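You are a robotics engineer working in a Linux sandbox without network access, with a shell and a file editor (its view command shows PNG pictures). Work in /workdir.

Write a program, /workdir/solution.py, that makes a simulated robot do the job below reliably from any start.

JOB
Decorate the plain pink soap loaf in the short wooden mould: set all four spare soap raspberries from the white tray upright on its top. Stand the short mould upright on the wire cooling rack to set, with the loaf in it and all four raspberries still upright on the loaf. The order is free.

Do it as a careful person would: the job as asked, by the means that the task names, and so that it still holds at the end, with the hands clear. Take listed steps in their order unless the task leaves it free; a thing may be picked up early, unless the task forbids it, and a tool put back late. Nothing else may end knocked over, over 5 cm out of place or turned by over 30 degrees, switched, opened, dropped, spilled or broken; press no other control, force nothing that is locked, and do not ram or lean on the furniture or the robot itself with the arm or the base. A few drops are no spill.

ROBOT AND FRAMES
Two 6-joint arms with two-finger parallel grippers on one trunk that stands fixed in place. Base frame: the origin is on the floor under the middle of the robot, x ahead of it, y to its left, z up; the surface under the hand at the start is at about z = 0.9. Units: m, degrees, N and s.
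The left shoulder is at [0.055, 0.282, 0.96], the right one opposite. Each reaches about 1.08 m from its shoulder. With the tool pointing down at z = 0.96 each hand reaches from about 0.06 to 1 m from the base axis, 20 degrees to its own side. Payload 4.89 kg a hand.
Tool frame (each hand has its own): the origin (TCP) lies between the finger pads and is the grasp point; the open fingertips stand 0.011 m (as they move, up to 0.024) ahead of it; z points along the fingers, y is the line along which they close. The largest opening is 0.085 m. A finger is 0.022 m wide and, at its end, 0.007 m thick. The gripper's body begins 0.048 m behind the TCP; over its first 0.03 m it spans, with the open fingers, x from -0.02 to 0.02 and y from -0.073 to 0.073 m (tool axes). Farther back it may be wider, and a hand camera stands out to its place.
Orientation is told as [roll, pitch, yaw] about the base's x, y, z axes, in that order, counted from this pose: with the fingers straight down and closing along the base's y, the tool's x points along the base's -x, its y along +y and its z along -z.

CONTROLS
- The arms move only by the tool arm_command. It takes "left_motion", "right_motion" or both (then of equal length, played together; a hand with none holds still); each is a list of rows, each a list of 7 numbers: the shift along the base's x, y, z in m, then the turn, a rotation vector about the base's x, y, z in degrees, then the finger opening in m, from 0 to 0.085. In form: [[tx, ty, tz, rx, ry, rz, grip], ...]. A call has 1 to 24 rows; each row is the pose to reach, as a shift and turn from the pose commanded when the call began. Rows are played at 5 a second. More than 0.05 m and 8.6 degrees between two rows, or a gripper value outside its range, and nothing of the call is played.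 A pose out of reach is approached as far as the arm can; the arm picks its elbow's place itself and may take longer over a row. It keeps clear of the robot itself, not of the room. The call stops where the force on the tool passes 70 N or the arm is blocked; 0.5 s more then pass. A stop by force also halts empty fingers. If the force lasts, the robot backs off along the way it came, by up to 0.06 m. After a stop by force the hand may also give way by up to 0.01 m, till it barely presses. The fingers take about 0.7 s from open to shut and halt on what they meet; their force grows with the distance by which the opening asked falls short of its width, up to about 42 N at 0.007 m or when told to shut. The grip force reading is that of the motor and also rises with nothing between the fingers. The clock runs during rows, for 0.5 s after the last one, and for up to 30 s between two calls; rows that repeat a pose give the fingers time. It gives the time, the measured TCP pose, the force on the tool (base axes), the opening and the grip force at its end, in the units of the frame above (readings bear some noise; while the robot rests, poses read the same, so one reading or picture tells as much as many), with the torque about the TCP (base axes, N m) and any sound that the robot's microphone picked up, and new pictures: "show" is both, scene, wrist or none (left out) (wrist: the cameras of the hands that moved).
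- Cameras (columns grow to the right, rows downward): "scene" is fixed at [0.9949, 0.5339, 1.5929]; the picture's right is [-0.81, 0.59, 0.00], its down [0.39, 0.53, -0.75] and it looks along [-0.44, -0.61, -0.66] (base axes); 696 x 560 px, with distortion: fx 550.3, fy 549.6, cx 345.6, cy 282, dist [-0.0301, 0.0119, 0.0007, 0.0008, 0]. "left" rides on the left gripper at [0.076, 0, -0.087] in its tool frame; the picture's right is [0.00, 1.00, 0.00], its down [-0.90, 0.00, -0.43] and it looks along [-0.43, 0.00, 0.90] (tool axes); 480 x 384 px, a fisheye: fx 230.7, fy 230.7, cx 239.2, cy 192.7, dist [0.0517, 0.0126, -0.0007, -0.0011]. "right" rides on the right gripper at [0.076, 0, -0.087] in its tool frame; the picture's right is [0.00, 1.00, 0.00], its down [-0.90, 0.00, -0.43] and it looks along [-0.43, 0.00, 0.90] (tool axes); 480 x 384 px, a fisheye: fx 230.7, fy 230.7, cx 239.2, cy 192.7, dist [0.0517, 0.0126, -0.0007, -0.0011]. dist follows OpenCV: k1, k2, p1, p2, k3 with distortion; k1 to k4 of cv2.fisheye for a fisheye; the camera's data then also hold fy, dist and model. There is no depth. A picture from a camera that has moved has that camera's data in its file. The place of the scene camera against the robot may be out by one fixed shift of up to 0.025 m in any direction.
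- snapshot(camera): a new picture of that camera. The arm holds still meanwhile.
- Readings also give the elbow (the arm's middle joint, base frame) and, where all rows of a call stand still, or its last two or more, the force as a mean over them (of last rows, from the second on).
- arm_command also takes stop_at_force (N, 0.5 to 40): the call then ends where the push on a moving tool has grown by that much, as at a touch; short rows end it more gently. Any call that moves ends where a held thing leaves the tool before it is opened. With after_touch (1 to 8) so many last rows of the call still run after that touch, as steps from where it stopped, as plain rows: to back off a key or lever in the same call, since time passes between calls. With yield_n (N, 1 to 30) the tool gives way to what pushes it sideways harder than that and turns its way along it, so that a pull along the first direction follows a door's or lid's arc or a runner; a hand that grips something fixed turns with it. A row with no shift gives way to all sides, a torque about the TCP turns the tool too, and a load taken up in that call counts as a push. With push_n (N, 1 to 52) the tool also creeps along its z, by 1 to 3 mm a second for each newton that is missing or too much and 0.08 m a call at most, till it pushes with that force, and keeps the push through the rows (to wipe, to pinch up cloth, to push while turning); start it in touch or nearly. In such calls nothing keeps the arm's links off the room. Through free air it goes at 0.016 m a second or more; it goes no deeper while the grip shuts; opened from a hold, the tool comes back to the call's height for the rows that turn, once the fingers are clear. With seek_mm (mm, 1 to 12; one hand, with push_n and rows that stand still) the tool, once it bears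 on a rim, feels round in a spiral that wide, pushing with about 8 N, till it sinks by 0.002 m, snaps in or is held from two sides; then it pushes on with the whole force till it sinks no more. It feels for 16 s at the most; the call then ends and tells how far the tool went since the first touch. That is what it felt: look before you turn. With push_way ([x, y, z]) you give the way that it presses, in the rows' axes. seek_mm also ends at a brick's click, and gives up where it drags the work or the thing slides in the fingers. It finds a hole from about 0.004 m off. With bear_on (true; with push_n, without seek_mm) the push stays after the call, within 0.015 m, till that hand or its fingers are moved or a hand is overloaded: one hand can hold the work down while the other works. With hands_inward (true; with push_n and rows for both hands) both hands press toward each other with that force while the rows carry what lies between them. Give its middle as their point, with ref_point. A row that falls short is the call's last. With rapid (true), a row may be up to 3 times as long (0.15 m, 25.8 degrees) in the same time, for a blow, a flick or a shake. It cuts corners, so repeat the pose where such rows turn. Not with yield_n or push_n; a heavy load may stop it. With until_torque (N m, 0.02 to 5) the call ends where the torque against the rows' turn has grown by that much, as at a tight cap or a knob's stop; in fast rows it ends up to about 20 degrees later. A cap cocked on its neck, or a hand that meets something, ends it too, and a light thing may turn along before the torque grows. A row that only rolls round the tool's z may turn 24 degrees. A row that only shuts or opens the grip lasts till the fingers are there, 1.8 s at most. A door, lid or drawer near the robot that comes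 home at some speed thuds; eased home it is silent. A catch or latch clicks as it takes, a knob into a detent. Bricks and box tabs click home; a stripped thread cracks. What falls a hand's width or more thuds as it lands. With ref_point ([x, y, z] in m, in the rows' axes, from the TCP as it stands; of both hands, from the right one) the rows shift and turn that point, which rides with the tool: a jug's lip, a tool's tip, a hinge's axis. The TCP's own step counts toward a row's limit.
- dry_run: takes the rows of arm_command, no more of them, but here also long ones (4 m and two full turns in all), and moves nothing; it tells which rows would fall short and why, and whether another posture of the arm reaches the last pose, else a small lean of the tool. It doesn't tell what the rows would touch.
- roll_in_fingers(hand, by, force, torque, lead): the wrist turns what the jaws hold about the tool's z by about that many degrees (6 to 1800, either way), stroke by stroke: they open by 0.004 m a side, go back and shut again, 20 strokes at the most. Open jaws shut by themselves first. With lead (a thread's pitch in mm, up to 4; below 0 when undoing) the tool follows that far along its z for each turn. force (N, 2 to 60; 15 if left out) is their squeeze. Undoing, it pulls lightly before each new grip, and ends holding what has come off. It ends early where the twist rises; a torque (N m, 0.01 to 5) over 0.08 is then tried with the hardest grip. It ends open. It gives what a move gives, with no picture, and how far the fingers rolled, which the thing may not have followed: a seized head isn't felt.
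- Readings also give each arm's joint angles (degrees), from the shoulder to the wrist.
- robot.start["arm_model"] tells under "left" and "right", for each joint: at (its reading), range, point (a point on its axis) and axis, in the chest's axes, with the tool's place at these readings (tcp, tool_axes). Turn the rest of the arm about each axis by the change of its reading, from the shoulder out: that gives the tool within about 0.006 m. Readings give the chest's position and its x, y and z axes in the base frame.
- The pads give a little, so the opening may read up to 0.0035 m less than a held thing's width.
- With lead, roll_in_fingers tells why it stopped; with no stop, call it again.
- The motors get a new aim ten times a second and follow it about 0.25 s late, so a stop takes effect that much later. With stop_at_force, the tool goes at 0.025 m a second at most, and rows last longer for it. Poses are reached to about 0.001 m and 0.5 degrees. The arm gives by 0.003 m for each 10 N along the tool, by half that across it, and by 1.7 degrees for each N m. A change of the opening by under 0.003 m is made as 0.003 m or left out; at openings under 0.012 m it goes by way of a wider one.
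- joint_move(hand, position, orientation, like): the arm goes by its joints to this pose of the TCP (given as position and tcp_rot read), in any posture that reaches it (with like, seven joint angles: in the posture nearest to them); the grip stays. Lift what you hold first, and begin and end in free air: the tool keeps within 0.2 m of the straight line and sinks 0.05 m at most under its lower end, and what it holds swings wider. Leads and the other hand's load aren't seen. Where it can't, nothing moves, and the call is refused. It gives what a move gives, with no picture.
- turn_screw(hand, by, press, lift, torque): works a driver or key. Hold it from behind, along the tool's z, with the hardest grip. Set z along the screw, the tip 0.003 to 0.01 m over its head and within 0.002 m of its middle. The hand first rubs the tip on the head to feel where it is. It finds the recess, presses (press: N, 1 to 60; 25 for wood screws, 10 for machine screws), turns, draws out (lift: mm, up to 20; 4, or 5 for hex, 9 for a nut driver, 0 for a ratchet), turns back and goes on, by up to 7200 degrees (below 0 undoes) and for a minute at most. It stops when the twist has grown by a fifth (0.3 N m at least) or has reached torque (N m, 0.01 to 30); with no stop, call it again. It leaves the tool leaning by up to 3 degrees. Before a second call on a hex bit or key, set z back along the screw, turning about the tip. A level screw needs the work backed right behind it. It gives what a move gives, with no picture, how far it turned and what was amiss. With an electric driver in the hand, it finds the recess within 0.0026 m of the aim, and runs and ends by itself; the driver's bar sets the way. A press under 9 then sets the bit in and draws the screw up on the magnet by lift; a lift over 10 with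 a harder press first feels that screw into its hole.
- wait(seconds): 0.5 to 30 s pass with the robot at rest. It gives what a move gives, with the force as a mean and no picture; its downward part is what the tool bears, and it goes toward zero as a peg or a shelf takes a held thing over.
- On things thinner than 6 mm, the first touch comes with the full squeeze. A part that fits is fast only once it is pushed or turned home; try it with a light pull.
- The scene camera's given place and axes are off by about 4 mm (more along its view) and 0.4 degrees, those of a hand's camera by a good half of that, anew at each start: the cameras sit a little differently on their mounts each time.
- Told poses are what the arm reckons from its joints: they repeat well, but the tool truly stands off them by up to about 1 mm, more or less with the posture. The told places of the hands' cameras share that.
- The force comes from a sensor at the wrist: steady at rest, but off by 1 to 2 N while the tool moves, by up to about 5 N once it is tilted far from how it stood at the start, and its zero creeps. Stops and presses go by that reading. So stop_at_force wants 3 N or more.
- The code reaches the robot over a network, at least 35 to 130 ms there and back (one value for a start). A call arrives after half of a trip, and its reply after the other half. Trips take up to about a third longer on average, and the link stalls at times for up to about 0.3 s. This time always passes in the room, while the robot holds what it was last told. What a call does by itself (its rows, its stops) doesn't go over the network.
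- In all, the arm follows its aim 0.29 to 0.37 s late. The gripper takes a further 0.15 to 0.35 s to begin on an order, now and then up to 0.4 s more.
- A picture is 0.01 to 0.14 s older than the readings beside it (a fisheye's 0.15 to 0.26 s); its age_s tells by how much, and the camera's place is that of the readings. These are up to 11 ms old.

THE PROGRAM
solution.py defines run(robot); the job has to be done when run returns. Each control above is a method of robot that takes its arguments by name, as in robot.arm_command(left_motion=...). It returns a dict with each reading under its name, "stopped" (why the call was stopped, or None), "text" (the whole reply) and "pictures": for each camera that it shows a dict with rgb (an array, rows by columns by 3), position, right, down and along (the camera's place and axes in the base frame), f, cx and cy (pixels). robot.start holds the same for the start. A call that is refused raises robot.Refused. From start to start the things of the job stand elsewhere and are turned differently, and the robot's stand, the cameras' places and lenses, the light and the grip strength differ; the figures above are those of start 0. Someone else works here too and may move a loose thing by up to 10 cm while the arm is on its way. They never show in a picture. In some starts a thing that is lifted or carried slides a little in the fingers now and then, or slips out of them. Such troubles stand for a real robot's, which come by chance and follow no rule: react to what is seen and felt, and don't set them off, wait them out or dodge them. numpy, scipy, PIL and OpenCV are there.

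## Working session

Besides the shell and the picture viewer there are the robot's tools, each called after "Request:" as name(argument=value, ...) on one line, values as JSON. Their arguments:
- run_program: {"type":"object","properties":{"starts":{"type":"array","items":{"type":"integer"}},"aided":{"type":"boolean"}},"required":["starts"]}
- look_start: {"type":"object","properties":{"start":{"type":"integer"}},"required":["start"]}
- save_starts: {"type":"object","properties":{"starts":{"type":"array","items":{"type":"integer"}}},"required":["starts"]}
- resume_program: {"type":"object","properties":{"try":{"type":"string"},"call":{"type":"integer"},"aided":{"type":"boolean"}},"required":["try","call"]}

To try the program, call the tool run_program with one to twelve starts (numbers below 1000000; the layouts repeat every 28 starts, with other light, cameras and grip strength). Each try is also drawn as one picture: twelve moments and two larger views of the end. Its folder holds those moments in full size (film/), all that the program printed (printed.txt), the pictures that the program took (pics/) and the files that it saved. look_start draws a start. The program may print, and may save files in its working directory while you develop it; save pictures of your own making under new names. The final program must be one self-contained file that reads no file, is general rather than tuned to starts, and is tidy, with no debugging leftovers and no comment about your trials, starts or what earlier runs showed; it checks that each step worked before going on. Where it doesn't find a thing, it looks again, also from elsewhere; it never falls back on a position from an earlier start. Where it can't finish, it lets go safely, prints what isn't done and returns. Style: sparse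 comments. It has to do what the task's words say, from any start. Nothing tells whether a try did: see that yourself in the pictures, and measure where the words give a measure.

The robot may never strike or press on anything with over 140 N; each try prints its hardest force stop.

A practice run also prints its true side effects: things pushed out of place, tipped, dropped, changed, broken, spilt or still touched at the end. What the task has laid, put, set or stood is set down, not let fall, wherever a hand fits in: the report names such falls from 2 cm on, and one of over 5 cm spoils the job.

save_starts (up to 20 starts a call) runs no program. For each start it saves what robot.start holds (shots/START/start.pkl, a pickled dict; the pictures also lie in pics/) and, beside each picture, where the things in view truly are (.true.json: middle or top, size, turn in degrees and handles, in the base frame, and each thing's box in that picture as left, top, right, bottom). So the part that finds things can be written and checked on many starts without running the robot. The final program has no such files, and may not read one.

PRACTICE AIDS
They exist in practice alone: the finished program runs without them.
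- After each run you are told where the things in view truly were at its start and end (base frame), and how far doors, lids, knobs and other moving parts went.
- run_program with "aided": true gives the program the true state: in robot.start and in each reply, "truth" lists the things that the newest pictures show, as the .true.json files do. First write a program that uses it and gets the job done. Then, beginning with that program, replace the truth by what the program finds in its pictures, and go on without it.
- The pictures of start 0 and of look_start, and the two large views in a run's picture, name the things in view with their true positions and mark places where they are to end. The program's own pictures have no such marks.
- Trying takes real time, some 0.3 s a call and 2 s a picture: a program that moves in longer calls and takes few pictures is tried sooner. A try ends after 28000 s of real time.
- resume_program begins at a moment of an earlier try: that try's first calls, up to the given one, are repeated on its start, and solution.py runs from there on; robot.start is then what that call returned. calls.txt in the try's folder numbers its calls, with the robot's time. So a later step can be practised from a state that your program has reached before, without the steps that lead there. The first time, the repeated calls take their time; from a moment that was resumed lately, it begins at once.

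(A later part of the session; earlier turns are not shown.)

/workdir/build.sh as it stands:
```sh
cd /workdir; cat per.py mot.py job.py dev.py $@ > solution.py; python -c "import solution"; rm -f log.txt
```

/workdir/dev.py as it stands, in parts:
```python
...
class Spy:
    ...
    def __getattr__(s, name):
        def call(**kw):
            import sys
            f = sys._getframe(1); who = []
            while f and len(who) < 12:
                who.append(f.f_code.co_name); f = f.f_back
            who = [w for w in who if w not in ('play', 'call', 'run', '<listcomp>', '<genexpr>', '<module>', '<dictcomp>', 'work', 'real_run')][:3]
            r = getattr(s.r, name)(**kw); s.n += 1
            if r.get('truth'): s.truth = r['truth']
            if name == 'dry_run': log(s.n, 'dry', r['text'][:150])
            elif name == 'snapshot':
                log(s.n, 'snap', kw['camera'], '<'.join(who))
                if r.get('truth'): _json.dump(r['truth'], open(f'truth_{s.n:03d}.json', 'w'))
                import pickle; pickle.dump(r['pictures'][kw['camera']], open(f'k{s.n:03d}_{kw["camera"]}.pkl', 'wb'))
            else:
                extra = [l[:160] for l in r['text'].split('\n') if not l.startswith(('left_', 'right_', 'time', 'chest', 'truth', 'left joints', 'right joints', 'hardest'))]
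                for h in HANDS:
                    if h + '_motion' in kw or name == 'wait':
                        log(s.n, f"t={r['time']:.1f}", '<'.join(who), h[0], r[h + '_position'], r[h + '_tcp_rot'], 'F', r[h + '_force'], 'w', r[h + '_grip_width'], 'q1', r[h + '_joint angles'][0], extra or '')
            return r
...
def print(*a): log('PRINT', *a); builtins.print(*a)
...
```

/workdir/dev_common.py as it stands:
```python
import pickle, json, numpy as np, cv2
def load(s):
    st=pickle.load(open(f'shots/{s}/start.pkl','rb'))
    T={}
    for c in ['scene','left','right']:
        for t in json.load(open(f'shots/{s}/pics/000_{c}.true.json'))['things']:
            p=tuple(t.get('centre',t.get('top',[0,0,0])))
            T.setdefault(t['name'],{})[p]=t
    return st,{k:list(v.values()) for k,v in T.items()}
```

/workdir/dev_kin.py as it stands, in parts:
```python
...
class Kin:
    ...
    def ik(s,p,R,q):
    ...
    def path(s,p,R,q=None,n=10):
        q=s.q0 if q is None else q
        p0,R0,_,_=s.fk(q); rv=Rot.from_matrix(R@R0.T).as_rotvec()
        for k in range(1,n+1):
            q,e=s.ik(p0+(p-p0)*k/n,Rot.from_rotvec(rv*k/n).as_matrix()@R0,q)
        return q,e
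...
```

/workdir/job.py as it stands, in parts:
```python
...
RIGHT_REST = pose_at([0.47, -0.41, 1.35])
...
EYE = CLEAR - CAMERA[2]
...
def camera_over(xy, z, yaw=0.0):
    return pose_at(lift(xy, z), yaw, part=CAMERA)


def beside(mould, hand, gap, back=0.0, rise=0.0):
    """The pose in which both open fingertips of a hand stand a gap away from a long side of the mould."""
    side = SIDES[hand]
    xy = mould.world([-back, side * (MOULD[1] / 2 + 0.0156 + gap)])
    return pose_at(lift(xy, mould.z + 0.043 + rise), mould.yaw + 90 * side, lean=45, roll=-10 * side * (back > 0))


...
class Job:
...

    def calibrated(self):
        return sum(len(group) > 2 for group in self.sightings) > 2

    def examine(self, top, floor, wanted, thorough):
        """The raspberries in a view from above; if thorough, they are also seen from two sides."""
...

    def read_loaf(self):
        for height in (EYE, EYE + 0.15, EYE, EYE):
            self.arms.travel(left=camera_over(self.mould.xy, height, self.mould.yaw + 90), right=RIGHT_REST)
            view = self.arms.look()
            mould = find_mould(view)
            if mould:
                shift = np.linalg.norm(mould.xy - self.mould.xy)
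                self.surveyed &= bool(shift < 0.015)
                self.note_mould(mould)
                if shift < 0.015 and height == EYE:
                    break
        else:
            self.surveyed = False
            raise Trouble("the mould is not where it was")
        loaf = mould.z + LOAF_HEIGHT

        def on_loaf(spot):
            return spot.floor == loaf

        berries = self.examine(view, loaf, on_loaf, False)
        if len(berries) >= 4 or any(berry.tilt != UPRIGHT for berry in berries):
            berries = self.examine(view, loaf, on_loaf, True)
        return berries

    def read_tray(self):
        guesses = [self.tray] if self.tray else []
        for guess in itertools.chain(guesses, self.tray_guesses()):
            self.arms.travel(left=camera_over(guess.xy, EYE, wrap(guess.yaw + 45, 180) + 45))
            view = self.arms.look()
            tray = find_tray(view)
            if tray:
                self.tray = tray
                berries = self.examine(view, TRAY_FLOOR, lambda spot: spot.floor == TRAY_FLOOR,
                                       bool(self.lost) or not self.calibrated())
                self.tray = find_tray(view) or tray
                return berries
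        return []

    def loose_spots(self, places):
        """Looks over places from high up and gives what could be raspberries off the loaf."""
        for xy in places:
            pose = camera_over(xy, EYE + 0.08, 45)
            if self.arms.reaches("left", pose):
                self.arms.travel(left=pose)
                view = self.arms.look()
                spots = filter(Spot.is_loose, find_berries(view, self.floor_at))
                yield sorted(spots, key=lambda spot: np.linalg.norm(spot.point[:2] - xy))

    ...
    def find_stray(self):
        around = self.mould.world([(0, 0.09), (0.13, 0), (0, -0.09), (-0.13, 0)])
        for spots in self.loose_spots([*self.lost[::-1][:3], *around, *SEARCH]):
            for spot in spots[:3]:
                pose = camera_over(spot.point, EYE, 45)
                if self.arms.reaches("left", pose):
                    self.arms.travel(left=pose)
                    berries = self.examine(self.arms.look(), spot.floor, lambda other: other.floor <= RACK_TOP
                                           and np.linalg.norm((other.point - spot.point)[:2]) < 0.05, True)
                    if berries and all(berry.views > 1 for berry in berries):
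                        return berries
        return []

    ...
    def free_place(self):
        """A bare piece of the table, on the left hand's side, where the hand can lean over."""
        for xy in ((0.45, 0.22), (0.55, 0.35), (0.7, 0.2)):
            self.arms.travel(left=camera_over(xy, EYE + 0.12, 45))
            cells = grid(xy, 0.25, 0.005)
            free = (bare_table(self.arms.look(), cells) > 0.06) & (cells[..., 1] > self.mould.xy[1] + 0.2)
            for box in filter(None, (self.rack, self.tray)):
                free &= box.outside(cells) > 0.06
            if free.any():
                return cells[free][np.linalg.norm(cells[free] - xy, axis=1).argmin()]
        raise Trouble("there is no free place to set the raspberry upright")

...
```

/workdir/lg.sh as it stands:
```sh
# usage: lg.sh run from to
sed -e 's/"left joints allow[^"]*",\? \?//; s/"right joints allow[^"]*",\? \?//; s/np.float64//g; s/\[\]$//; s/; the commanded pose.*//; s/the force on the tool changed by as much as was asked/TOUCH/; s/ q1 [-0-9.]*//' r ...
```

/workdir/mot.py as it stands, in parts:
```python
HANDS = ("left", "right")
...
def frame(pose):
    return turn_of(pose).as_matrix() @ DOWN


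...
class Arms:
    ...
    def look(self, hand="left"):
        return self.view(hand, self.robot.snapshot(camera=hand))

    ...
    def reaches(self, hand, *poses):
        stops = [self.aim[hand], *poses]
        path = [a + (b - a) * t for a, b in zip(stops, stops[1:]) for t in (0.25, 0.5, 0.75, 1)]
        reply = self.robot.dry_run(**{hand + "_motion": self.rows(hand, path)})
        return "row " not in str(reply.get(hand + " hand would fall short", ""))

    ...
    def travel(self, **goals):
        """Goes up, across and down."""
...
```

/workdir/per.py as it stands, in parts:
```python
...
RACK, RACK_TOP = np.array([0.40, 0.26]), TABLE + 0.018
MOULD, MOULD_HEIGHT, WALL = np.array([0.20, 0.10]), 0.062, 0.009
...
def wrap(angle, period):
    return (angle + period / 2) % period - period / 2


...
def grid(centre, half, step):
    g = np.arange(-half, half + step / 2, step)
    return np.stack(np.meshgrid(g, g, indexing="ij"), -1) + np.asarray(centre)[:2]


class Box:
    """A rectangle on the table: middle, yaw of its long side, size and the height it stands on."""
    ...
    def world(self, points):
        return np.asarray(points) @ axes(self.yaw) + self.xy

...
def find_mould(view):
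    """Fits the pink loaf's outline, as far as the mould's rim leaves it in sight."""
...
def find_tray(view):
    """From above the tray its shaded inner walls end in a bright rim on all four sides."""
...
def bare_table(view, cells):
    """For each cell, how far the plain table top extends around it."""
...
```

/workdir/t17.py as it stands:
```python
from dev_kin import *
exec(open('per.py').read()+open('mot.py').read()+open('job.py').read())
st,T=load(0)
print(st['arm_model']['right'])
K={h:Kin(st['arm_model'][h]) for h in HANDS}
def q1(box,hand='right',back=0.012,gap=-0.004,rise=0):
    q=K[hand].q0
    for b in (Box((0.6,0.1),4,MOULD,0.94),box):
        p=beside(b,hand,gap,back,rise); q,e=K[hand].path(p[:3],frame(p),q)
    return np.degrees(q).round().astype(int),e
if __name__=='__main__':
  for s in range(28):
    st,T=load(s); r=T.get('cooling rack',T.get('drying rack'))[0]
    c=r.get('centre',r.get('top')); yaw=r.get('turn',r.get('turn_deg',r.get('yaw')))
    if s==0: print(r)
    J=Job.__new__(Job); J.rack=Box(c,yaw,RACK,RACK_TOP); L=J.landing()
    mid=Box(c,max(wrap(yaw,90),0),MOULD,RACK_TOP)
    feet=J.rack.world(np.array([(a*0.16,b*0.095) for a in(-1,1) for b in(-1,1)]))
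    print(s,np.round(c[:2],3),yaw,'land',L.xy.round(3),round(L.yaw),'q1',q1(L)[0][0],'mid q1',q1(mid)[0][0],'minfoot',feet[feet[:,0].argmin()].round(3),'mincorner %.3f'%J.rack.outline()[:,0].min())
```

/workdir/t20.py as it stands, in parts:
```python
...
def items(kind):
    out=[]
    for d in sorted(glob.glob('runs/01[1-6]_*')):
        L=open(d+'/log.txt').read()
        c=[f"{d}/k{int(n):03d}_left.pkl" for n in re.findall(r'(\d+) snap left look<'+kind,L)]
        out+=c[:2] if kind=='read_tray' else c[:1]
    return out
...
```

Request:
run_program(starts=[133,139,161,140,113,114,115,116])

```text
start 133: the program ran to its end; ended at 181 s after 91 calls; force stops 0; side effects: none; picture: runs/017_start133/film.png
truly, at the start (base frame, m): spare soap raspberry middle [0.705, 0.097, 0.91], turned -160.0 degrees; top of the plain soap loaf top [0.902, 0.13, 0.956], turned 4.0 degrees; spare soap raspberry middle [0.615, 0.047, 0.91], turned 8.0 degrees; spare soap raspberry middle [0.664, 0.053, 0.91], turned -97.0 degrees; spare soap raspberry middle [0.744, 0.075, 0.91], turned 100.0 degrees; short soap mould middle [0.902, 0.13, 0.931], turned 4.0 degrees; drying rack top [0.362, -0.271, 0.918], turned -77.0 degrees; soap raspberry middle [0.718, -0.337, 0.984], turned -51.0 degrees; lifting ribbon middle [0.69, -0.276, 0.924], its own corners [[0.717, -0.321, 0.979], [0.75, -0.294, 0.979], [0.626, -0.221, 0.9], [0.608, -0.26, 0.9]], 74% lying open; cooling rack middle [0.362, -0.271, 0.909], turned -77.0 degrees; soap raspberry middle [0.759, -0.299, 0.984], turned -51.0 degrees; soap raspberry middle [0.749, -0.347, 0.985], turned -51.0 degrees; soap raspberry middle [0.769, -0.326, 0.983], turned -51.0 degrees; embed tray middle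 [0.682, 0.09, 0.905], turned -90.0 degrees; soap raspberry middle [0.756, -0.384, 0.984], turned -51.0 degrees; leaf nozzle middle [0.669, -0.383, 0.91], turned 67.0 degrees
truly, at the end (base frame, m): spare soap raspberry middle [0.315, -0.314, 0.983], turned -171.0 degrees; top of the plain soap loaf top [0.358, -0.286, 0.974], turned 32.0 degrees; spare soap raspberry middle [0.615, 0.047, 0.91], turned 8.0 degrees; spare soap raspberry middle [0.664, 0.053, 0.91], turned -97.0 degrees; spare soap raspberry middle [0.667, 0.119, 0.91], turned 98.0 degrees; short soap mould middle [0.358, -0.286, 0.949], turned 32.0 degrees; drying rack top [0.362, -0.271, 0.918], turned -77.0 degrees; embed tray middle [0.682, 0.09, 0.905], turned -90.0 degrees; plain soap loaf middle [0.358, -0.286, 0.951], turned 32.0 degrees; soap raspberry middle [0.718, -0.337, 0.984], turned -51.0 degrees
truly, parts that move: alcohol spray trigger turns from 0 (shut) to 20 (open) degrees: -0 at the start, -0 to -0 on the way, -0 at the end; top left unit drawer slides from 0 (shut) to 475 (open) mm: 0 at the start, 0 to 0 on the way, 0 at the end
Trouble: the left hand fell short of its goal
Trouble: the left hand fell short of its goal
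Trouble: the left hand fell short of its goal
Trouble: the left hand fell short of its goal
Trouble: the left hand fell short of its goal
Trouble: the left hand fell short of its goal
Trouble: the left hand fell short of its goal
Trouble: the left hand fell short of its goal
Trouble: the left hand fell short of its goal
Trouble: the left hand fell short of its goal
Trouble: the left hand fell short of its goal
Trouble: the raspberry has moved
Trouble: the left hand fell short of its goal
Trouble: the left hand fell short of its goal
Not done: the mould is on the rack, and 3 of the four raspberries are not upright on the loaf.

start 139: the program ran to its end; ended at 300 s after 150 calls; force stops 0; side effects: none; picture: runs/017_start139/film.png
truly, at the start (base frame, m): spare soap raspberry middle [0.626, 0.106, 0.91], turned 76.0 degrees; top of the plain soap loaf top [0.85, 0.19, 0.956], turned 4.0 degrees; spare soap raspberry middle [0.664, 0.151, 0.91], turned -9.0 degrees; spare soap raspberry middle [0.685, 0.114, 0.91], turned 25.0 degrees; spare soap raspberry middle [0.671, 0.199, 0.91], turned 130.0 degrees; short soap mould middle [0.85, 0.19, 0.931], turned 4.0 degrees; drying rack top [0.382, -0.121, 0.918], turned 0.0 degrees; cooling rack middle [0.382, -0.121, 0.909], turned 0.0 degrees; embed tray middle [0.63, 0.15, 0.905], turned -90.0 degrees; lifting ribbon middle [0.69, -0.276, 0.924], its own corners [[0.717, -0.32, 0.979], [0.75, -0.293, 0.979], [0.626, -0.221, 0.9], [0.608, -0.259, 0.9]], 74% lying open; soap raspberry middle [0.718, -0.337, 0.984], turned -51.0 degrees; soap raspberry middle [0.759, -0.299, 0.984], turned -51.0 degrees; plain soap loaf middle [0.85, 0.19, 0.933], turned 4.0 degrees; soap raspberry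 middle [0.749, -0.347, 0.985], turned -51.0 degrees; soap raspberry middle [0.769, -0.326, 0.983], turned -51.0 degrees; leaf nozzle middle [0.669, -0.383, 0.91], turned 67.0 degrees
truly, at the end (base frame, m): spare soap raspberry middle [0.401, -0.124, 0.983], turned 157.0 degrees; top of the plain soap loaf top [0.42, -0.123, 0.974], turned 0.0 degrees; spare soap raspberry middle [0.363, -0.123, 0.983], turned -38.0 degrees; spare soap raspberry middle [0.476, -0.124, 0.983], turned 21.0 degrees; spare soap raspberry middle [0.442, -0.124, 0.983], turned 39.0 degrees; short soap mould middle [0.42, -0.123, 0.949], turned 0.0 degrees; drying rack top [0.382, -0.121, 0.918], turned 0.0 degrees; embed tray middle [0.63, 0.15, 0.905], turned -90.0 degrees; soap raspberry middle [0.718, -0.337, 0.984], turned -51.0 degrees
truly, parts that move: alcohol spray trigger turns from 0 (shut) to 20 (open) degrees: -0 at the start, -0 to -0 on the way, -0 at the end; top left unit drawer slides from 0 (shut) to 475 (open) mm: 0 at the start, 0 to 0 on the way, 0 at the end
Done: the mould stands on the rack with four raspberries upright on the loaf.

start 161: the program ran to its end; ended at 400 s after 178 calls; force stops 0; side effects: none; picture: runs/017_start161/film.png
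truly, at the start (base frame, m): spare soap raspberry middle [0.705, 0.097, 0.91], turned -160.0 degrees; top of the plain soap loaf top [0.902, 0.13, 0.956], turned 4.0 degrees; spare soap raspberry middle [0.615, 0.047, 0.91], turned 8.0 degrees; spare soap raspberry middle [0.664, 0.053, 0.91], turned -97.0 degrees; spare soap raspberry middle [0.744, 0.075, 0.91], turned 100.0 degrees; short soap mould middle [0.902, 0.13, 0.931], turned 4.0 degrees; drying rack top [0.362, -0.271, 0.918], turned -77.0 degrees; soap raspberry middle [0.718, -0.337, 0.984], turned -51.0 degrees; lifting ribbon middle [0.69, -0.276, 0.924], its own corners [[0.717, -0.321, 0.979], [0.75, -0.294, 0.979], [0.626, -0.221, 0.9], [0.608, -0.26, 0.9]], 74% lying open; cooling rack middle [0.362, -0.271, 0.909], turned -77.0 degrees; soap raspberry middle [0.759, -0.299, 0.984], turned -51.0 degrees; soap raspberry middle [0.749, -0.347, 0.985], turned -51.0 degrees; soap raspberry middle [0.769, -0.326, 0.983], turned -51.0 degrees; soap raspberry middle [0.756, -0.384, 0.984], turned -51.0 degrees; leaf nozzle middle [0.669, -0.383, 0.91], turned 67.0 degrees; soap raspberry middle [0.776, -0.365, 0.983], turned -51.0 degrees
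truly, at the end (base frame, m): spare soap raspberry middle [0.31, -0.302, 0.983], turned -165.0 degrees; top of the plain soap loaf top [0.361, -0.276, 0.974], turned 27.0 degrees; spare soap raspberry middle [0.379, -0.267, 0.983], turned 125.0 degrees; spare soap raspberry middle [0.344, -0.284, 0.983], turned -144.0 degrees; spare soap raspberry middle [0.412, -0.249, 0.983], turned 95.0 degrees; short soap mould middle [0.361, -0.276, 0.949], turned 27.0 degrees; drying rack top [0.362, -0.271, 0.918], turned -77.0 degrees; embed tray middle [0.682, 0.09, 0.905], turned -90.0 degrees; plain soap loaf middle [0.361, -0.276, 0.951], turned 27.0 degrees; soap raspberry middle [0.718, -0.337, 0.984], turned -51.0 degrees
truly, parts that move: alcohol spray trigger turns from 0 (shut) to 20 (open) degrees: -0 at the start, -0 to -0 on the way, -0 at the end; top left unit drawer slides from 0 (shut) to 475 (open) mm: 0 at the start, 0 to 0 on the way, 0 at the end
Trouble: the raspberry has moved
Done: the mould stands on the rack with four raspberries upright on the loaf.

start 140: the program ran to its end; ended at 339 s after 157 calls; force stops 0; side effects: none; picture: runs/017_start140/film.png
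truly, at the start (base frame, m): spare soap raspberry middle [0.617, 0.139, 0.91], turned 44.0 degrees; top of the plain soap loaf top [0.905, 0.18, 0.956], turned 4.0 degrees; spare soap raspberry middle [0.673, 0.178, 0.91], turned -120.0 degrees; spare soap raspberry middle [0.733, 0.17, 0.91], turned 157.0 degrees; spare soap raspberry middle [0.699, 0.091, 0.91], turned -77.0 degrees; short soap mould middle [0.905, 0.18, 0.931], turned 4.0 degrees; drying rack top [0.353, -0.288, 0.918], turned -97.0 degrees; cooling rack middle [0.353, -0.288, 0.909], turned -97.0 degrees; embed tray middle [0.685, 0.14, 0.905], turned -90.0 degrees
truly, at the end (base frame, m): spare soap raspberry middle [0.345, -0.208, 0.983], turned 54.0 degrees; top of the plain soap loaf top [0.364, -0.204, 0.974], turned 10.0 degrees; spare soap raspberry middle [0.418, -0.195, 0.983], turned -12.0 degrees; spare soap raspberry middle [0.31, -0.215, 0.983], turned 124.0 degrees; spare soap raspberry middle [0.383, -0.201, 0.983], turned -148.0 degrees; short soap mould middle [0.364, -0.204, 0.949], turned 10.0 degrees; drying rack top [0.353, -0.288, 0.918], turned -97.0 degrees; embed tray middle [0.685, 0.14, 0.905], turned -90.0 degrees
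truly, parts that move: alcohol spray trigger turns from 0 (shut) to 20 (open) degrees: -0 at the start, -0 to -0 on the way, -0 at the end; top left unit drawer slides from 0 (shut) to 475 (open) mm: 0 at the start, 0 to 0 on the way, 0 at the end
Done: the mould stands on the rack with four raspberries upright on the loaf.

start 113: the program ran to its end; ended at 307 s after 155 calls; force stops 0; side effects: none; picture: runs/017_start113/film.png
truly, at the start (base frame, m): spare soap raspberry middle [0.576, 0.156, 0.91], turned -59.0 degrees; top of the plain soap loaf top [0.85, 0.182, 0.956], turned 4.0 degrees; spare soap raspberry middle [0.636, 0.1, 0.91], turned 24.0 degrees; spare soap raspberry middle [0.677, 0.182, 0.91], turned -66.0 degrees; spare soap raspberry middle [0.683, 0.094, 0.91], turned -104.0 degrees; short soap mould middle [0.85, 0.182, 0.931], turned 4.0 degrees; drying rack top [0.439, -0.075, 0.918], turned 178.0 degrees; cooling rack middle [0.439, -0.075, 0.909], turned 178.0 degrees; embed tray middle [0.63, 0.142, 0.905], turned -90.0 degrees; lifting ribbon middle [0.69, -0.276, 0.924], its own corners [[0.717, -0.32, 0.979], [0.75, -0.293, 0.979], [0.626, -0.221, 0.9], [0.608, -0.259, 0.9]], 74% lying open; soap raspberry middle [0.718, -0.337, 0.984], turned -51.0 degrees; soap raspberry middle [0.759, -0.299, 0.984], turned -51.0 degrees; plain soap loaf middle [0.85, 0.182, 0.933], turned 4.0 degrees; soap raspberry middle [0.749, -0.347, 0.985], turned -51.0 degrees; soap raspberry middle [0.769, -0.326, 0.983], turned -51.0 degrees; leaf nozzle middle [0.669, -0.383, 0.91], turned 67.0 degrees
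truly, at the end (base frame, m): spare soap raspberry middle [0.379, -0.072, 0.983], turned -65.0 degrees; top of the plain soap loaf top [0.437, -0.072, 0.974], turned 0.0 degrees; spare soap raspberry middle [0.495, -0.072, 0.983], turned -67.0 degrees; spare soap raspberry middle [0.419, -0.071, 0.983], turned -157.0 degrees; spare soap raspberry middle [0.457, -0.072, 0.983], turned 159.0 degrees; short soap mould middle [0.437, -0.072, 0.949], turned 0.0 degrees; embed tray middle [0.63, 0.142, 0.905], turned -90.0 degrees; plain soap loaf middle [0.437, -0.072, 0.951], turned 0.0 degrees; soap raspberry middle [0.718, -0.337, 0.984], turned -51.0 degrees
truly, parts that move: alcohol spray trigger turns from 0 (shut) to 20 (open) degrees: -0 at the start, -0 to -0 on the way, -0 at the end
Trouble: the raspberry has moved
Done: the mould stands on the rack with four raspberries upright on the loaf.

start 114: the program ran to its end; ended at 300 s after 147 calls; force stops 0; side effects: none; picture: runs/017_start114/film.png
truly, at the start (base frame, m): spare soap raspberry middle [0.58, 0.218, 0.91], turned -90.0 degrees; top of the plain soap loaf top [0.85, 0.228, 0.956], turned 4.0 degrees; spare soap raspberry middle [0.636, 0.181, 0.91], turned -180.0 degrees; spare soap raspberry middle [0.692, 0.174, 0.91], turned -4.0 degrees; spare soap raspberry middle [0.614, 0.226, 0.91], turned 84.0 degrees; short soap mould middle [0.85, 0.228, 0.931], turned 4.0 degrees; drying rack top [0.4, -0.052, 0.918], turned -90.0 degrees; cooling rack middle [0.4, -0.052, 0.909], turned -90.0 degrees; embed tray middle [0.63, 0.188, 0.905], turned -90.0 degrees; lifting ribbon middle [0.69, -0.226, 0.924], its own corners [[0.717, -0.27, 0.979], [0.75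, -0.243, 0.979], [0.626, -0.171, 0.9], [0.608, -0.209, 0.9]], 74% lying open; soap raspberry middle [0.718, -0.287, 0.984], turned -51.0 degrees; plain soap loaf middle [0.85, 0.228, 0.933], turned 4.0 degrees; soap raspberry middle [0.759, -0.249, 0.984], turned -51.0 degrees; soap raspberry middle [0.749, -0.297, 0.985], turned -51.0 degrees; soap raspberry middle [0.769, -0.276, 0.983], turned -51.0 degrees; leaf nozzle middle [0.669, -0.333, 0.91], turned 67.0 degrees
truly, at the end (base frame, m): spare soap raspberry middle [0.466, -0.054, 0.983], turned -135.0 degrees; top of the plain soap loaf top [0.41, -0.054, 0.974], turned 0.0 degrees; spare soap raspberry middle [0.353, -0.055, 0.983], turned 157.0 degrees; spare soap raspberry middle [0.391, -0.054, 0.983], turned -5.0 degrees; spare soap raspberry middle [0.428, -0.054, 0.983], turned 11.0 degrees; short soap mould middle [0.41, -0.054, 0.949], turned 0.0 degrees; embed tray middle [0.63, 0.188, 0.905], turned -90.0 degrees; plain soap loaf middle [0.41, -0.054, 0.951], turned 0.0 degrees
truly, parts that move: alcohol spray trigger turns from 0 (shut) to 20 (open) degrees: -0 at the start, -0 to -0 on the way, -0 at the end; top left unit drawer slides from 0 (shut) to 475 (open) mm: 0 at the start, 0 to 0 on the way, 0 at the end
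Done: the mould stands on the rack with four raspberries upright on the loaf.

start 115: the program ran to its end; ended at 345 s after 168 calls; force stops 0; side effects: none; picture: runs/017_start115/film.png
truly, at the start (base frame, m): spare soap raspberry middle [0.731, 0.132, 0.91], turned -124.0 degrees; top of the plain soap loaf top [0.891, 0.13, 0.956], turned 4.0 degrees; spare soap raspberry middle [0.606, 0.087, 0.91], turned 180.0 degrees; spare soap raspberry middle [0.686, 0.071, 0.91], turned -41.0 degrees; spare soap raspberry middle [0.724, 0.091, 0.91], turned 21.0 degrees; short soap mould middle [0.891, 0.13, 0.931], turned 4.0 degrees; drying rack top [0.421, -0.101, 0.918], turned 92.0 degrees; cooling rack middle [0.421, -0.101, 0.909], turned 92.0 degrees; embed tray middle [0.671, 0.09, 0.905], turned -90.0 degrees; soap raspberry middle [0.718, -0.337, 0.984], turned -51.0 degrees; lifting ribbon middle [0.69, -0.276, 0.924], its own corners [[0.717, -0.321, 0.979], [0.75, -0.294, 0.979], [0.626, -0.221, 0.9], [0.608, -0.26, 0.9]], 74% lying open; soap raspberry middle [0.759, -0.299, 0.984], turned -51.0 degrees; soap raspberry middle [0.749, -0.347, 0.985], turned -51.0 degrees; soap raspberry middle [0.769, -0.326, 0.983], turned -51.0 degrees
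truly, at the end (base frame, m): spare soap raspberry middle [0.441, -0.097, 0.983], turned -20.0 degrees; top of the plain soap loaf top [0.422, -0.098, 0.974], turned 3.0 degrees; spare soap raspberry middle [0.403, -0.098, 0.983], turned -178.0 degrees; spare soap raspberry middle [0.367, -0.1, 0.983], turned -65.0 degrees; spare soap raspberry middle [0.479, -0.095, 0.983], turned 27.0 degrees; short soap mould middle [0.422, -0.098, 0.949], turned 3.0 degrees; embed tray middle [0.671, 0.09, 0.905], turned -90.0 degrees; soap raspberry middle [0.718, -0.337, 0.984], turned -51.0 degrees
truly, parts that move: alcohol spray trigger turns from 0 (shut) to 20 (open) degrees: -0 at the start, -0 to -0 on the way, -0 at the end; top left unit drawer slides from 0 (shut) to 475 (open) mm: 0 at the start, 0 to 0 on the way, 0 at the end
Done: the mould stands on the rack with four raspberries upright on the loaf.

start 116: the program ran to its end; ended at 311 s after 158 calls; force stops 0; side effects: none; picture: runs/017_start116/film.png
truly, at the start (base frame, m): spare soap raspberry middle [0.737, 0.209, 0.91], turned 135.0 degrees; top of the plain soap loaf top [0.9, 0.214, 0.956], turned 4.0 degrees; spare soap raspberry middle [0.638, 0.168, 0.91], turned 145.0 degrees; spare soap raspberry middle [0.674, 0.126, 0.91], turned 96.0 degrees; spare soap raspberry middle [0.73, 0.125, 0.91], turned 167.0 degrees; short soap mould middle [0.9, 0.214, 0.931], turned 4.0 degrees; drying rack top [0.448, -0.052, 0.918], turned 2.0 degrees; cooling rack middle [0.448, -0.052, 0.909], turned 2.0 degrees; embed tray middle [0.68, 0.174, 0.905], turned -90.0 degrees; lifting ribbon middle [0.74, -0.226, 0.924], its own corners [[0.767, -0.27, 0.979],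 [0.8, -0.243, 0.979], [0.676, -0.171, 0.9], [0.658, -0.209, 0.9]], 74% lying open; soap raspberry middle [0.768, -0.287, 0.984], turned -51.0 degrees; soap raspberry middle [0.809, -0.249, 0.984], turned -51.0 degrees; leaf nozzle middle [0.719, -0.333, 0.91], turned 67.0 degrees; soap raspberry middle [0.799, -0.297, 0.985], turned -51.0 degrees; soap raspberry middle [0.819, -0.276, 0.983], turned -51.0 degrees; soap raspberry middle [0.806, -0.333, 0.984], turned -51.0 degrees
truly, at the end (base frame, m): spare soap raspberry middle [0.432, -0.053, 0.983], turned 136.0 degrees; top of the plain soap loaf top [0.45, -0.051, 0.974], turned 1.0 degrees; spare soap raspberry middle [0.393, -0.055, 0.983], turned 115.0 degrees; spare soap raspberry middle [0.471, -0.052, 0.983], turned 8.0 degrees; spare soap raspberry middle [0.508, -0.05, 0.983], turned 143.0 degrees; short soap mould middle [0.45, -0.051, 0.949], turned 1.0 degrees; embed tray middle [0.68, 0.174, 0.905], turned -90.0 degrees; plain soap loaf middle [0.45, -0.051, 0.951], turned 1.0 degrees
truly, parts that move: alcohol spray trigger turns from 0 (shut) to 20 (open) degrees: -0 at the start, -0 to -0 on the way, -0 at the end; top left unit drawer slides from 0 (shut) to 475 (open) mm: 0 at the start, 0 to 0 on the way, 0 at the end
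Done: the mould stands on the rack with four raspberries upright on the loaf.
```

```bash
cd /workdir && n=$(grep -n "PRINT" runs/017_start133/log.txt | head -1 | cut -d: -f1); sh lg.sh 017_start133 $((n-22)) $((n+22)) 330 | grep -v " r \[" ; grep -h "out of reach" runs/017_start161/log.txt | cut -c1-300 | head -5; grep "read_loaf l" runs/017_start161/log.txt | cut -c1-150 | head
```

```text
23 t=47.0 move<set_mould_down<move_mould l [0.3147, -0.2368, 0.9616] [-14.3, 43.8, 112.4] F [-13.5, 23.2, -0.5] w 0.0856 
24 t=48.1 move<set_mould_down<move_mould l [0.3147, -0.2372, 0.9614] [-14.4, 44.1, 112.3] F [-14.1, 22.0, 3.3] w 0.0859 
25 t=50.0 move<leave_mould<set_mould_down l [0.3016, -0.2164, 0.9613] [-14.1, 44.2, 112.5] F [-0.2, 0.2, -0.6] w 0.0852 
26 t=52.0 move<leave_mould<set_mould_down l [0.3019, -0.2163, 1.0717] [-14.1, 44.2, 112.5] F [-0.7, 0.1, -0.4] w 0.0852 
27 t=57.5 move<travel<survey l [0.6436, 0.0997, 1.1764] [-1.9, -8.0, 22.6] F [0.3, 0.1, -0.5] w 0.0852 
28 t=60.2 move<travel<survey l [0.7194, 0.17, 1.1999] [0.0, -20.1, 0.1] F [-0.2, 0.3, -0.3] w 0.0852 
    find_rack [ 0.3563 -0.2703] yaw -77.5 z 0.9180 1.00
    find_mould None
    find_mould [ 0.354  -0.2869] yaw 32.2 z 0.9208 1.00
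31 t=66.2 move<travel<read_loaf l [0.3455, -0.1921, 1.0524] [-0.2, -1.8, 112.5] F [0.2, 0.1, -0.1] w 0.0852 
32 t=67.5 move<travel<read_loaf l [0.3226, -0.2143, 1.0435] [0.2, -0.2, 119.2] F [0.4, 0.5, 0.0] w 0.0852 ['left hand out of reach, approached as far as the arm can: row 3 (row 3: joint 6 at its end (1 is at the shoulder); short by 0.005 m and 1.0 degrees)']
PRINT Trouble: the left hand fell short of its goal
33 t=68.5 move<travel<read_loaf l [0.3223, -0.2148, 1.0425] [0.3, -0.2, 119.2] F [0.1, 0.4, 0.4] w 0.0852 ['left hand out of reach, approached as far as the arm can: row 1 (row 1: joint 6 at its end (1 is at the shoulder); short by 0.012 m and 3.0 degrees)']
PRINT Trouble: the left hand fell short of its goal
34 t=69.4 move<travel<read_loaf l [0.322, -0.2157, 1.0427] [0.7, 0.0, 119.2] F [0.7, 0.4, -0.1] w 0.0852 ['left hand out of reach, approached as far as the arm can: row 1 (row 1: joint 6 at its end (1 is at the shoulder); short by 0.011 m and 3.0 degrees)']
PRINT Trouble: the left hand fell short of its goal
35 t=70.3 move<travel<read_loaf l [0.3219, -0.2158, 1.0425] [0.7, 0.0, 119.2] F [0.6, 0.2, 0.0] w 0.0852 ['left hand out of reach, approached as far as the arm can: row 1 (row 1: joint 6 at its end (1 is at the shoulder); short by 0.011 m and 3.0 degrees)']
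PRINT Trouble: the left hand fell short of its goal
36 t=71.2 move<travel<read_loaf l [0.321, -0.2167, 1.0416] [0.7, 0.0, 119.2] F [0.4, 0.1, 0.0] w 0.0852 ['left hand out of reach, approached as far as the arm can: row 1 (row 1: joint 6 at its end (1 is at the shoulder); short by 0.011 m and 3.0 degrees)']
PRINT Trouble: the left hand fell short of its goal
37 t=72.2 move<travel<read_loaf l [0.321, -0.2166, 1.0416] [0.7, 0.0, 119.2] F [0.3, 0.4, 0.1] w 0.0852 ['left hand out of reach, approached as far as the arm can: row 1 (row 1: joint 6 at its end (1 is at the shoulder); short by 0.009 m and 3.0 degrees)']
PRINT Trouble: the left hand fell short of its goal
38 t=73.1 move<travel<read_loaf l [0.321, -0.2167, 1.0416] [0.7, 0.0, 119.2] F [0.0, 0.0, 0.0] w 0.0852 ['left hand out of reach, approached as far as the arm can: row 1 (row 1: joint 6 at its end (1 is at the shoulder); short by 0.009 m and 3.0 degrees)']
PRINT Trouble: the left hand fell short of its goal
39 t=74.0 move<travel<read_loaf l [0.3208, -0.2173, 1.0415] [0.7, 0.0, 119.2] F [0.4, 0.6, 0.0] w 0.0852 ['left hand out of reach, approached as far as the arm can: row 1 (row 1: joint 6 at its end (1 is at the shoulder); short by 0.009 m and 3.0 degrees)']
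PRINT Trouble: the left hand fell short of its goal
40 t=74.9 move<travel<read_loaf l [0.3206, -0.217, 1.0411] [0.7, 0.0, 119.2] F [0.4, 0.4, -0.1] w 0.0852 ['left hand out of reach, approached as far as the arm can: row 1 (row 1: joint 6 at its end (1 is at the shoulder); short by 0.009 m and 3.0 degrees)']
31 t=65.3 move<travel<read_loaf l [0.3469, -0.1885, 1.049] [-0.1, -1.3, 110.1] F [0.1, 0.2, -0.4] w 0.0853 q1 53.4 
32 t=67.0 move<travel<read_loaf l [0.3243, -0.2092, 1.0402] [0.3, 0.0, 116.2] F [-0.4, 0.3, -0.4] w 0.0853 q1 55.8 
65 t=132.6 move<travel<read_loaf l [0.3095, -0.302, 1.0398] [0.0, 0.2, 26.2] F [-0.3, 0.2, -0.5] w 0.03 q1 60.8 
66 t=137.8 move<travel<read_loaf l [0.3269, -0.2085, 1.0398] [0.2, -0.1, 116.6] F [0.0, 0.0, -0.5] w 0.0295 q1 55.6 
75 t=159.6 move<travel<read_loaf l [0.3415, -0.1972, 1.0394] [-0.1, -0.3, 112.5] F [-0.4, 0.1, -0.3] w 0.0267 q1 54.2 
76 t=161.1 move<travel<read_loaf l [0.3271, -0.2066, 1.0401] [0.2, 0.0, 116.4] F [-0.1, 0.6, -0.5] w 0.0267 q1 55.5 
99 t=212.9 move<travel<read_loaf l [0.4111, -0.2489, 1.0396] [-0.2, -0.2, 26.3] F [-0.5, 0.1, -0.6] w 0.0295 q1 52.1 
100 t=218.1 move<travel<read_loaf l [0.327, -0.2075, 1.0398] [0.2, 0.1, 117.0] F [-0.1, 0.6, -0.3] w 0.0295 q1 55.5 
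123 t=265.0 move<travel<read_loaf l [0.3434, -0.2842, 1.0401] [0.0, 0.0, 26.6] F [-0.1, -0.1, -0.2] w 0.03 q1 57.9 
124 t=270.1 move<travel<read_loaf l [0.3271, -0.2077, 1.0397] [0.2, -0.2, 116.9] F [-0.2, 0.0, -0.2] w 0.03 q1 55.6 
```

```bash
cd /workdir && python - <<'EOF'
def sub(fn, pairs):
    s = open(fn).read()
    for a, b in pairs:
        assert s.count(a) == 1, (fn, a, s.count(a))
        s = s.replace(a, b)
    open(fn, 'w').write(s)
sub('job.py',[
('''    def calibrated(self):''','''    def look_down(self, xy, z, yaw):
        """A picture from straight over a place, with the left hand turned as near to the yaw as the arm allows."""
        for turn in (0, -15, -30, -180, 90):
            pose = camera_over(xy, z, yaw + turn)
            if self.arms.reaches("left", pose):
                self.arms.travel(left=pose)
                return self.arms.look()
        return None

    def calibrated(self):'''),
('''            self.arms.travel(left=camera_over(self.mould.xy, height, self.mould.yaw + 90), right=RIGHT_REST)
            view = self.arms.look()
            mould = find_mould(view)
''','''            view = self.look_down(self.mould.xy, height, self.mould.yaw + 90)
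            mould = view and find_mould(view)
'''),
('''    def read_loaf(self):
''','''    def read_loaf(self):
        if np.linalg.norm((self.arms.aim["right"] - RIGHT_REST)[:3]) > 0.01:
            self.arms.travel(right=RIGHT_REST)
'''),
('''            self.arms.travel(left=camera_over(guess.xy, EYE, wrap(guess.yaw + 45, 180) + 45))
            view = self.arms.look()
            tray = find_tray(view)
''','''            view = self.look_down(guess.xy, EYE, wrap(guess.yaw + 45, 180) + 45)
            tray = view and find_tray(view)
'''),
('''            pose = camera_over(xy, EYE + 0.08, 45)
            if self.arms.reaches("left", pose):
                self.arms.travel(left=pose)
                view = self.arms.look()
''','''            view = self.look_down(xy, EYE + 0.08, 45)
            if view:
'''),
('''                pose = camera_over(spot.point, EYE, 45)
                if self.arms.reaches("left", pose):
                    self.arms.travel(left=pose)
                    berries = self.examine(self.arms.look(), spot.floor, lambda other: other.floor <= RACK_TOP
                                           and np.linalg.norm((other.point - spot.point)[:2]) < 0.05, True)
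                    if berries and all(berry.views > 1 for berry in berries):
                        return berries
''','''                view = self.look_down(spot.point, EYE, 45)
                berries = view and self.examine(view, spot.floor, lambda other: other.floor <= RACK_TOP
                                                and np.linalg.norm((other.point - spot.point)[:2]) < 0.05, True)
                if berries and all(berry.views > 1 for berry in berries):
                    return berries
'''),
('''            self.arms.travel(left=camera_over(xy, EYE + 0.12, 45))
            cells = grid(xy, 0.25, 0.005)
            free = (bare_table(self.arms.look(), cells) > 0.06) & (cells[..., 1] > self.mould.xy[1] + 0.2)
''','''            view, cells = self.look_down(xy, EYE + 0.12, 45), grid(xy, 0.25, 0.005)
            if not view:
                continue
            free = (bare_table(view, cells) > 0.06) & (cells[..., 1] > self.mould.xy[1] + 0.2)
'''),
])
s=open('dev.py').read()
s=s.replace("'real_run')][:3]","'real_run', 'look_down')][:3]")
open('dev.py','w').write(s)
EOF
sed -n 60,175p job.py; sh build.sh
```

```text
        arms, rack, mould = self.arms, None, None
        for left, right in LOOKOUTS:
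            right = pose_at([*right, 1.255])
            if self.rack:
                right = camera_over(self.rack.xy, TABLE + 0.44, wrap(self.rack.yaw - 55, 180) - 35)
                right[:2] = np.maximum(right[:2], [0.38, -0.32])
            arms.travel(left=pose_at([*left, 1.2], lean=-20), right=right)
            views = [arms.look(hand) for hand in HANDS]
            self.rack = rack = find_rack(views[1:], self.rack if self.mould else None) or rack or find_rack(views)
            mould = max(filter(None, [*map(find_mould, views), mould]), key=lambda m: m.seen, default=None)
            if rack and mould and rack.seen > 0.7:
                self.note_mould(mould)
                self.surveyed = True
                return
        raise Trouble(f"the {'cooling rack' if mould else 'short mould'} is not in sight")

    def note_mould(self, mould):
        mould.z = RACK_TOP if self.rack.outside(mould.xy) < 0 else TABLE
        self.mould = mould

    def mould_on_rack(self):
        return bool(self.mould and self.rack) and self.rack.outside(self.mould.outline()).max() < -0.012

    def floor_at(self, view, ray):
        for box, floor in ((self.mould, self.mould.z + LOAF_HEIGHT), (self.tray, TRAY_FLOOR), (self.rack, RACK_TOP)):
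            if box and box.outside(view.meet(ray, floor + BERRY_WAIST)) < 0:
                return floor
        return TABLE

    def look_down(self, xy, z, yaw):
        """A picture from straight over a place, with the left hand turned as near to the yaw as the arm allows."""
        for turn in (0, -15, -30, -180, 90):
            pose = camera_over(xy, z, yaw + turn)
            if self.arms.reaches("left", pose):
                self.arms.travel(left=pose)
                return self.arms.look()
        return None

    def calibrated(self):
        return sum(len(group) > 2 for group in self.sightings) > 2

    def examine(self, top, floor, wanted, thorough):
        """The raspberries in a view from above; if thorough, they are also seen from two sides."""
        groups = [[spot] for spot in find_berries(top, self.floor_at) if wanted(spot)]
        if not (groups and thorough):
            return [fit_berry(group) for group in groups]
        middle = np.mean([group[0].point[:2] for group in groups], 0)
        for heading in (45, 135, 0, -45, 200):
            if heading not in (45, 135) and min(map(len, groups)) > 1:
                break
            for slant in (0.9, 0.7, 0.5):
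                pose = camera_over(middle + slant * (EYE - floor) * axes(heading)[0], EYE, heading - 90)
                if self.arms.reaches("left", pose):
                    self.arms.travel(left=pose)
                    spots = find_berries(self.arms.look(), lambda view, ray: floor)
                    for group in groups:
                        group += nearest(spots, group[0].point, 0.018)
                    break
        if not self.calibrated() and not self.lost:
            self.sightings += groups
            self.arms.mount["left"] = calibrate(self.sightings)
        return [fit_berry(group) for group in groups]

    def read_loaf(self):
        if np.linalg.norm((self.arms.aim["right"] - RIGHT_REST)[:3]) > 0.01:
            self.arms.travel(right=RIGHT_REST)
        for height in (EYE, EYE + 0.15, EYE, EYE):
            view = self.look_down(self.mould.xy, height, self.mould.yaw + 90)
            mould = view and find_mould(view)
            if mould:
                shift = np.linalg.norm(mould.xy - self.mould.xy)
                self.surveyed &= bool(shift < 0.015)
                self.note_mould(mould)
                if shift < 0.015 and height == EYE:
                    break
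        else:
            self.surveyed = False
            raise Trouble("the mould is not where it was")
        loaf = mould.z + LOAF_HEIGHT

        def on_loaf(spot):
            return spot.floor == loaf

        berries = self.examine(view, loaf, on_loaf, False)
        if len(berries) >= 4 or any(berry.tilt != UPRIGHT for berry in berries):
            berries = self.examine(view, loaf, on_loaf, True)
        return berries

    def read_tray(self):
        guesses = [self.tray] if self.tray else []
        for guess in itertools.chain(guesses, self.tray_guesses()):
            view = self.look_down(guess.xy, EYE, wrap(guess.yaw + 45, 180) + 45)
            tray = view and find_tray(view)
            if tray:
                self.tray = tray
                berries = self.examine(view, TRAY_FLOOR, lambda spot: spot.floor == TRAY_FLOOR,
                                       bool(self.lost) or not self.calibrated())
                self.tray = find_tray(view) or tray
                return berries
        return []

    def loose_spots(self, places):
        """Looks over places from high up and gives what could be raspberries off the loaf."""
        for xy in places:
            view = self.look_down(xy, EYE + 0.08, 45)
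            if view:
                spots = filter(Spot.is_loose, find_berries(view, self.floor_at))
                yield sorted(spots, key=lambda spot: np.linalg.norm(spot.point[:2] - xy))

    def tray_guesses(self):
        for spots in self.loose_spots([(0.62, 0.12), *SEARCH]):
            points = np.array([spot.point[:2] for spot in spots]).reshape(-1, 2)
            if len(points):
                near = np.linalg.norm(points[:, None] - points, axis=-1) < 0.17
                group = points[near[near.sum(1).argmax()]]
                yield Box((group.min(0) + group.max(0)) / 2, 0, TRAY)
```

```bash
cd /workdir && cat > t21.py <<'EOF'
from t17 import *
q0={h:None for h in HANDS}
def ok(h,p):
    if q0[h] is None:
        b=beside(Box((0.8,0.1),4,MOULD),h,0.03,0.012); q0[h],_=K[h].path(b[:3],frame(b))
    q,e=K[h].ik(p[:3],frame(p),q0[h]); return e<0.001
for y in (0.03,0.08,0.13,0.18,0.24,0.3):
    row=[]
    for x in (0.85,0.88,0.9,0.92,0.94,0.96,0.98):
        m=Box((x,y),4,MOULD); res='   -    '
        for slide,back in sorted(itertools.product((0,0.05,0.1,0.15,0.2),(0.012,0.03)),key=lambda c:c[0]+4*c[1]):
            f=Box(m.world([0,-slide])+[0.008,0],4,MOULD)
            if all(ok(h,beside(f,h,g,back,r)) for h in HANDS[::-1] for g,r in [(0.03,0.11),(-0.02,0),(-0.02,0.045)]):
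                res=f'{slide:.2f}/{back*100:.1f}'; break
        row.append(res)
    print(y,row)
EOF
python t21.py | tail -6; python - <<'EOF'
from dev_common import *
for s in range(28):
    st,T=load(s); m=T['short soap mould'][0]; print(s,m['centre'][:2],m['yaw'],end=' | ')
st,T=load(0); print(); print({k:[t.get('centre',t.get('top')) for t in v][:1] for k,v in T.items()})
EOF
```

```text
0.03 ['0.00/1.2', '0.00/1.2', '0.00/1.2', '0.00/1.2', '0.00/1.2', '0.00/3.0', '   -    ']
0.08 ['0.00/1.2', '0.00/1.2', '0.00/1.2', '0.00/1.2', '0.05/1.2', '0.10/3.0', '   -    ']
0.13 ['0.00/1.2', '0.00/1.2', '0.00/1.2', '0.05/1.2', '0.05/3.0', '0.20/3.0', '   -    ']
0.18 ['0.00/1.2', '0.00/1.2', '0.05/1.2', '0.10/1.2', '0.10/3.0', '   -    ', '   -    ']
0.24 ['0.00/1.2', '0.05/1.2', '0.10/1.2', '0.10/3.0', '0.20/3.0', '   -    ', '   -    ']
0.3 ['0.05/1.2', '0.10/1.2', '0.15/1.2', '0.20/3.0', '   -    ', '   -    ', '   -    ']
0 [0.905, 0.18] 4.0 | 1 [0.85, 0.182] 4.0 | 2 [0.85, 0.228] 4.0 | 3 [0.891, 0.13] 4.0 | 4 [0.9, 0.214] 4.0 | 5 [0.9, 0.213] 4.0 | 6 [0.857, 0.18] 4.0 | 7 [0.799, 0.13] 4.0 | 8 [0.895, 0.13] 4.0 | 9 [0.903, 0.13] 4.0 | 10 [0.888, 0.13] 4.0 | 11 [0.894, 0.08] 4.0 | 12 [0.85, 0.236] 4.0 | 13 [0.85, 0.177] 4.0 | 14 [0.848, 0.13] 4.0 | 15 [0.792, 0.13] 4.0 | 16 [0.85, 0.143] 4.0 | 17 [0.798, 0.13] 4.0 | 18 [0.9, 0.236] 4.0 | 19 [0.9, 0.13] 4.0 | 20 [0.9, 0.161] 4.0 | 21 [0.902, 0.13] 4.0 | 22 [0.85, 0.136] 4.0 | 23 [0.9, 0.165] 4.0 | 24 [0.85, 0.145] 4.0 | 25 [0.796, 0.13] 4.0 | 26 [0.9, 0.171] 4.0 | 27 [0.85, 0.19] 4.0 | 
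{'spare soap raspberry': [[0.617, 0.139, 0.91]], 'top of the plain soap loaf': [[0.905, 0.18, 0.956]], 'short soap mould': [[0.905, 0.18, 0.931]], 'drying rack': [[0.353, -0.288, 0.918]], 'cooling rack': [[0.353, -0.288, 0.909]], 'embed tray': [[0.685, 0.14, 0.905]], 'soap raspberry': [[0.718, -0.287, 0.984]], 'lifting ribbon': [[0.69, -0.226, 0.924]], 'leaf nozzle': [[0.669, -0.333, 0.91]]}
```

```bash
cd /workdir && ls && wc -l per.py mot.py job.py dev.py solution.py && cat build.sh
```

```text
bak
build.sh
dev.py
dev_common.py
dev_data.py
dev_kin.py
dev_lib.py
dev_reach.py
dev_view.py
drop.py
exp.py
job.py
lg.sh
mont.py
mot.py
mpk.py
per.py
pics
rack.py
rep.py
runs
shots
solution.py
start0
t1.py
t10.py
t11.py
t12.py
t13.py
t14.py
t15.py
t15b.py
t16.py
t17.py
t18.py
t19.py
t2.py
t20.py
t21.py
t3.py
t4.py
t5.py
t6.py
t7.py
t8.py
t9.py
tr.py
   375 per.py
   128 mot.py
   539 job.py
    47 dev.py
  1089 solution.py
  2178 total
cd /workdir; cat per.py mot.py job.py dev.py $@ > solution.py; python -c "import solution"; rm -f log.txt
```

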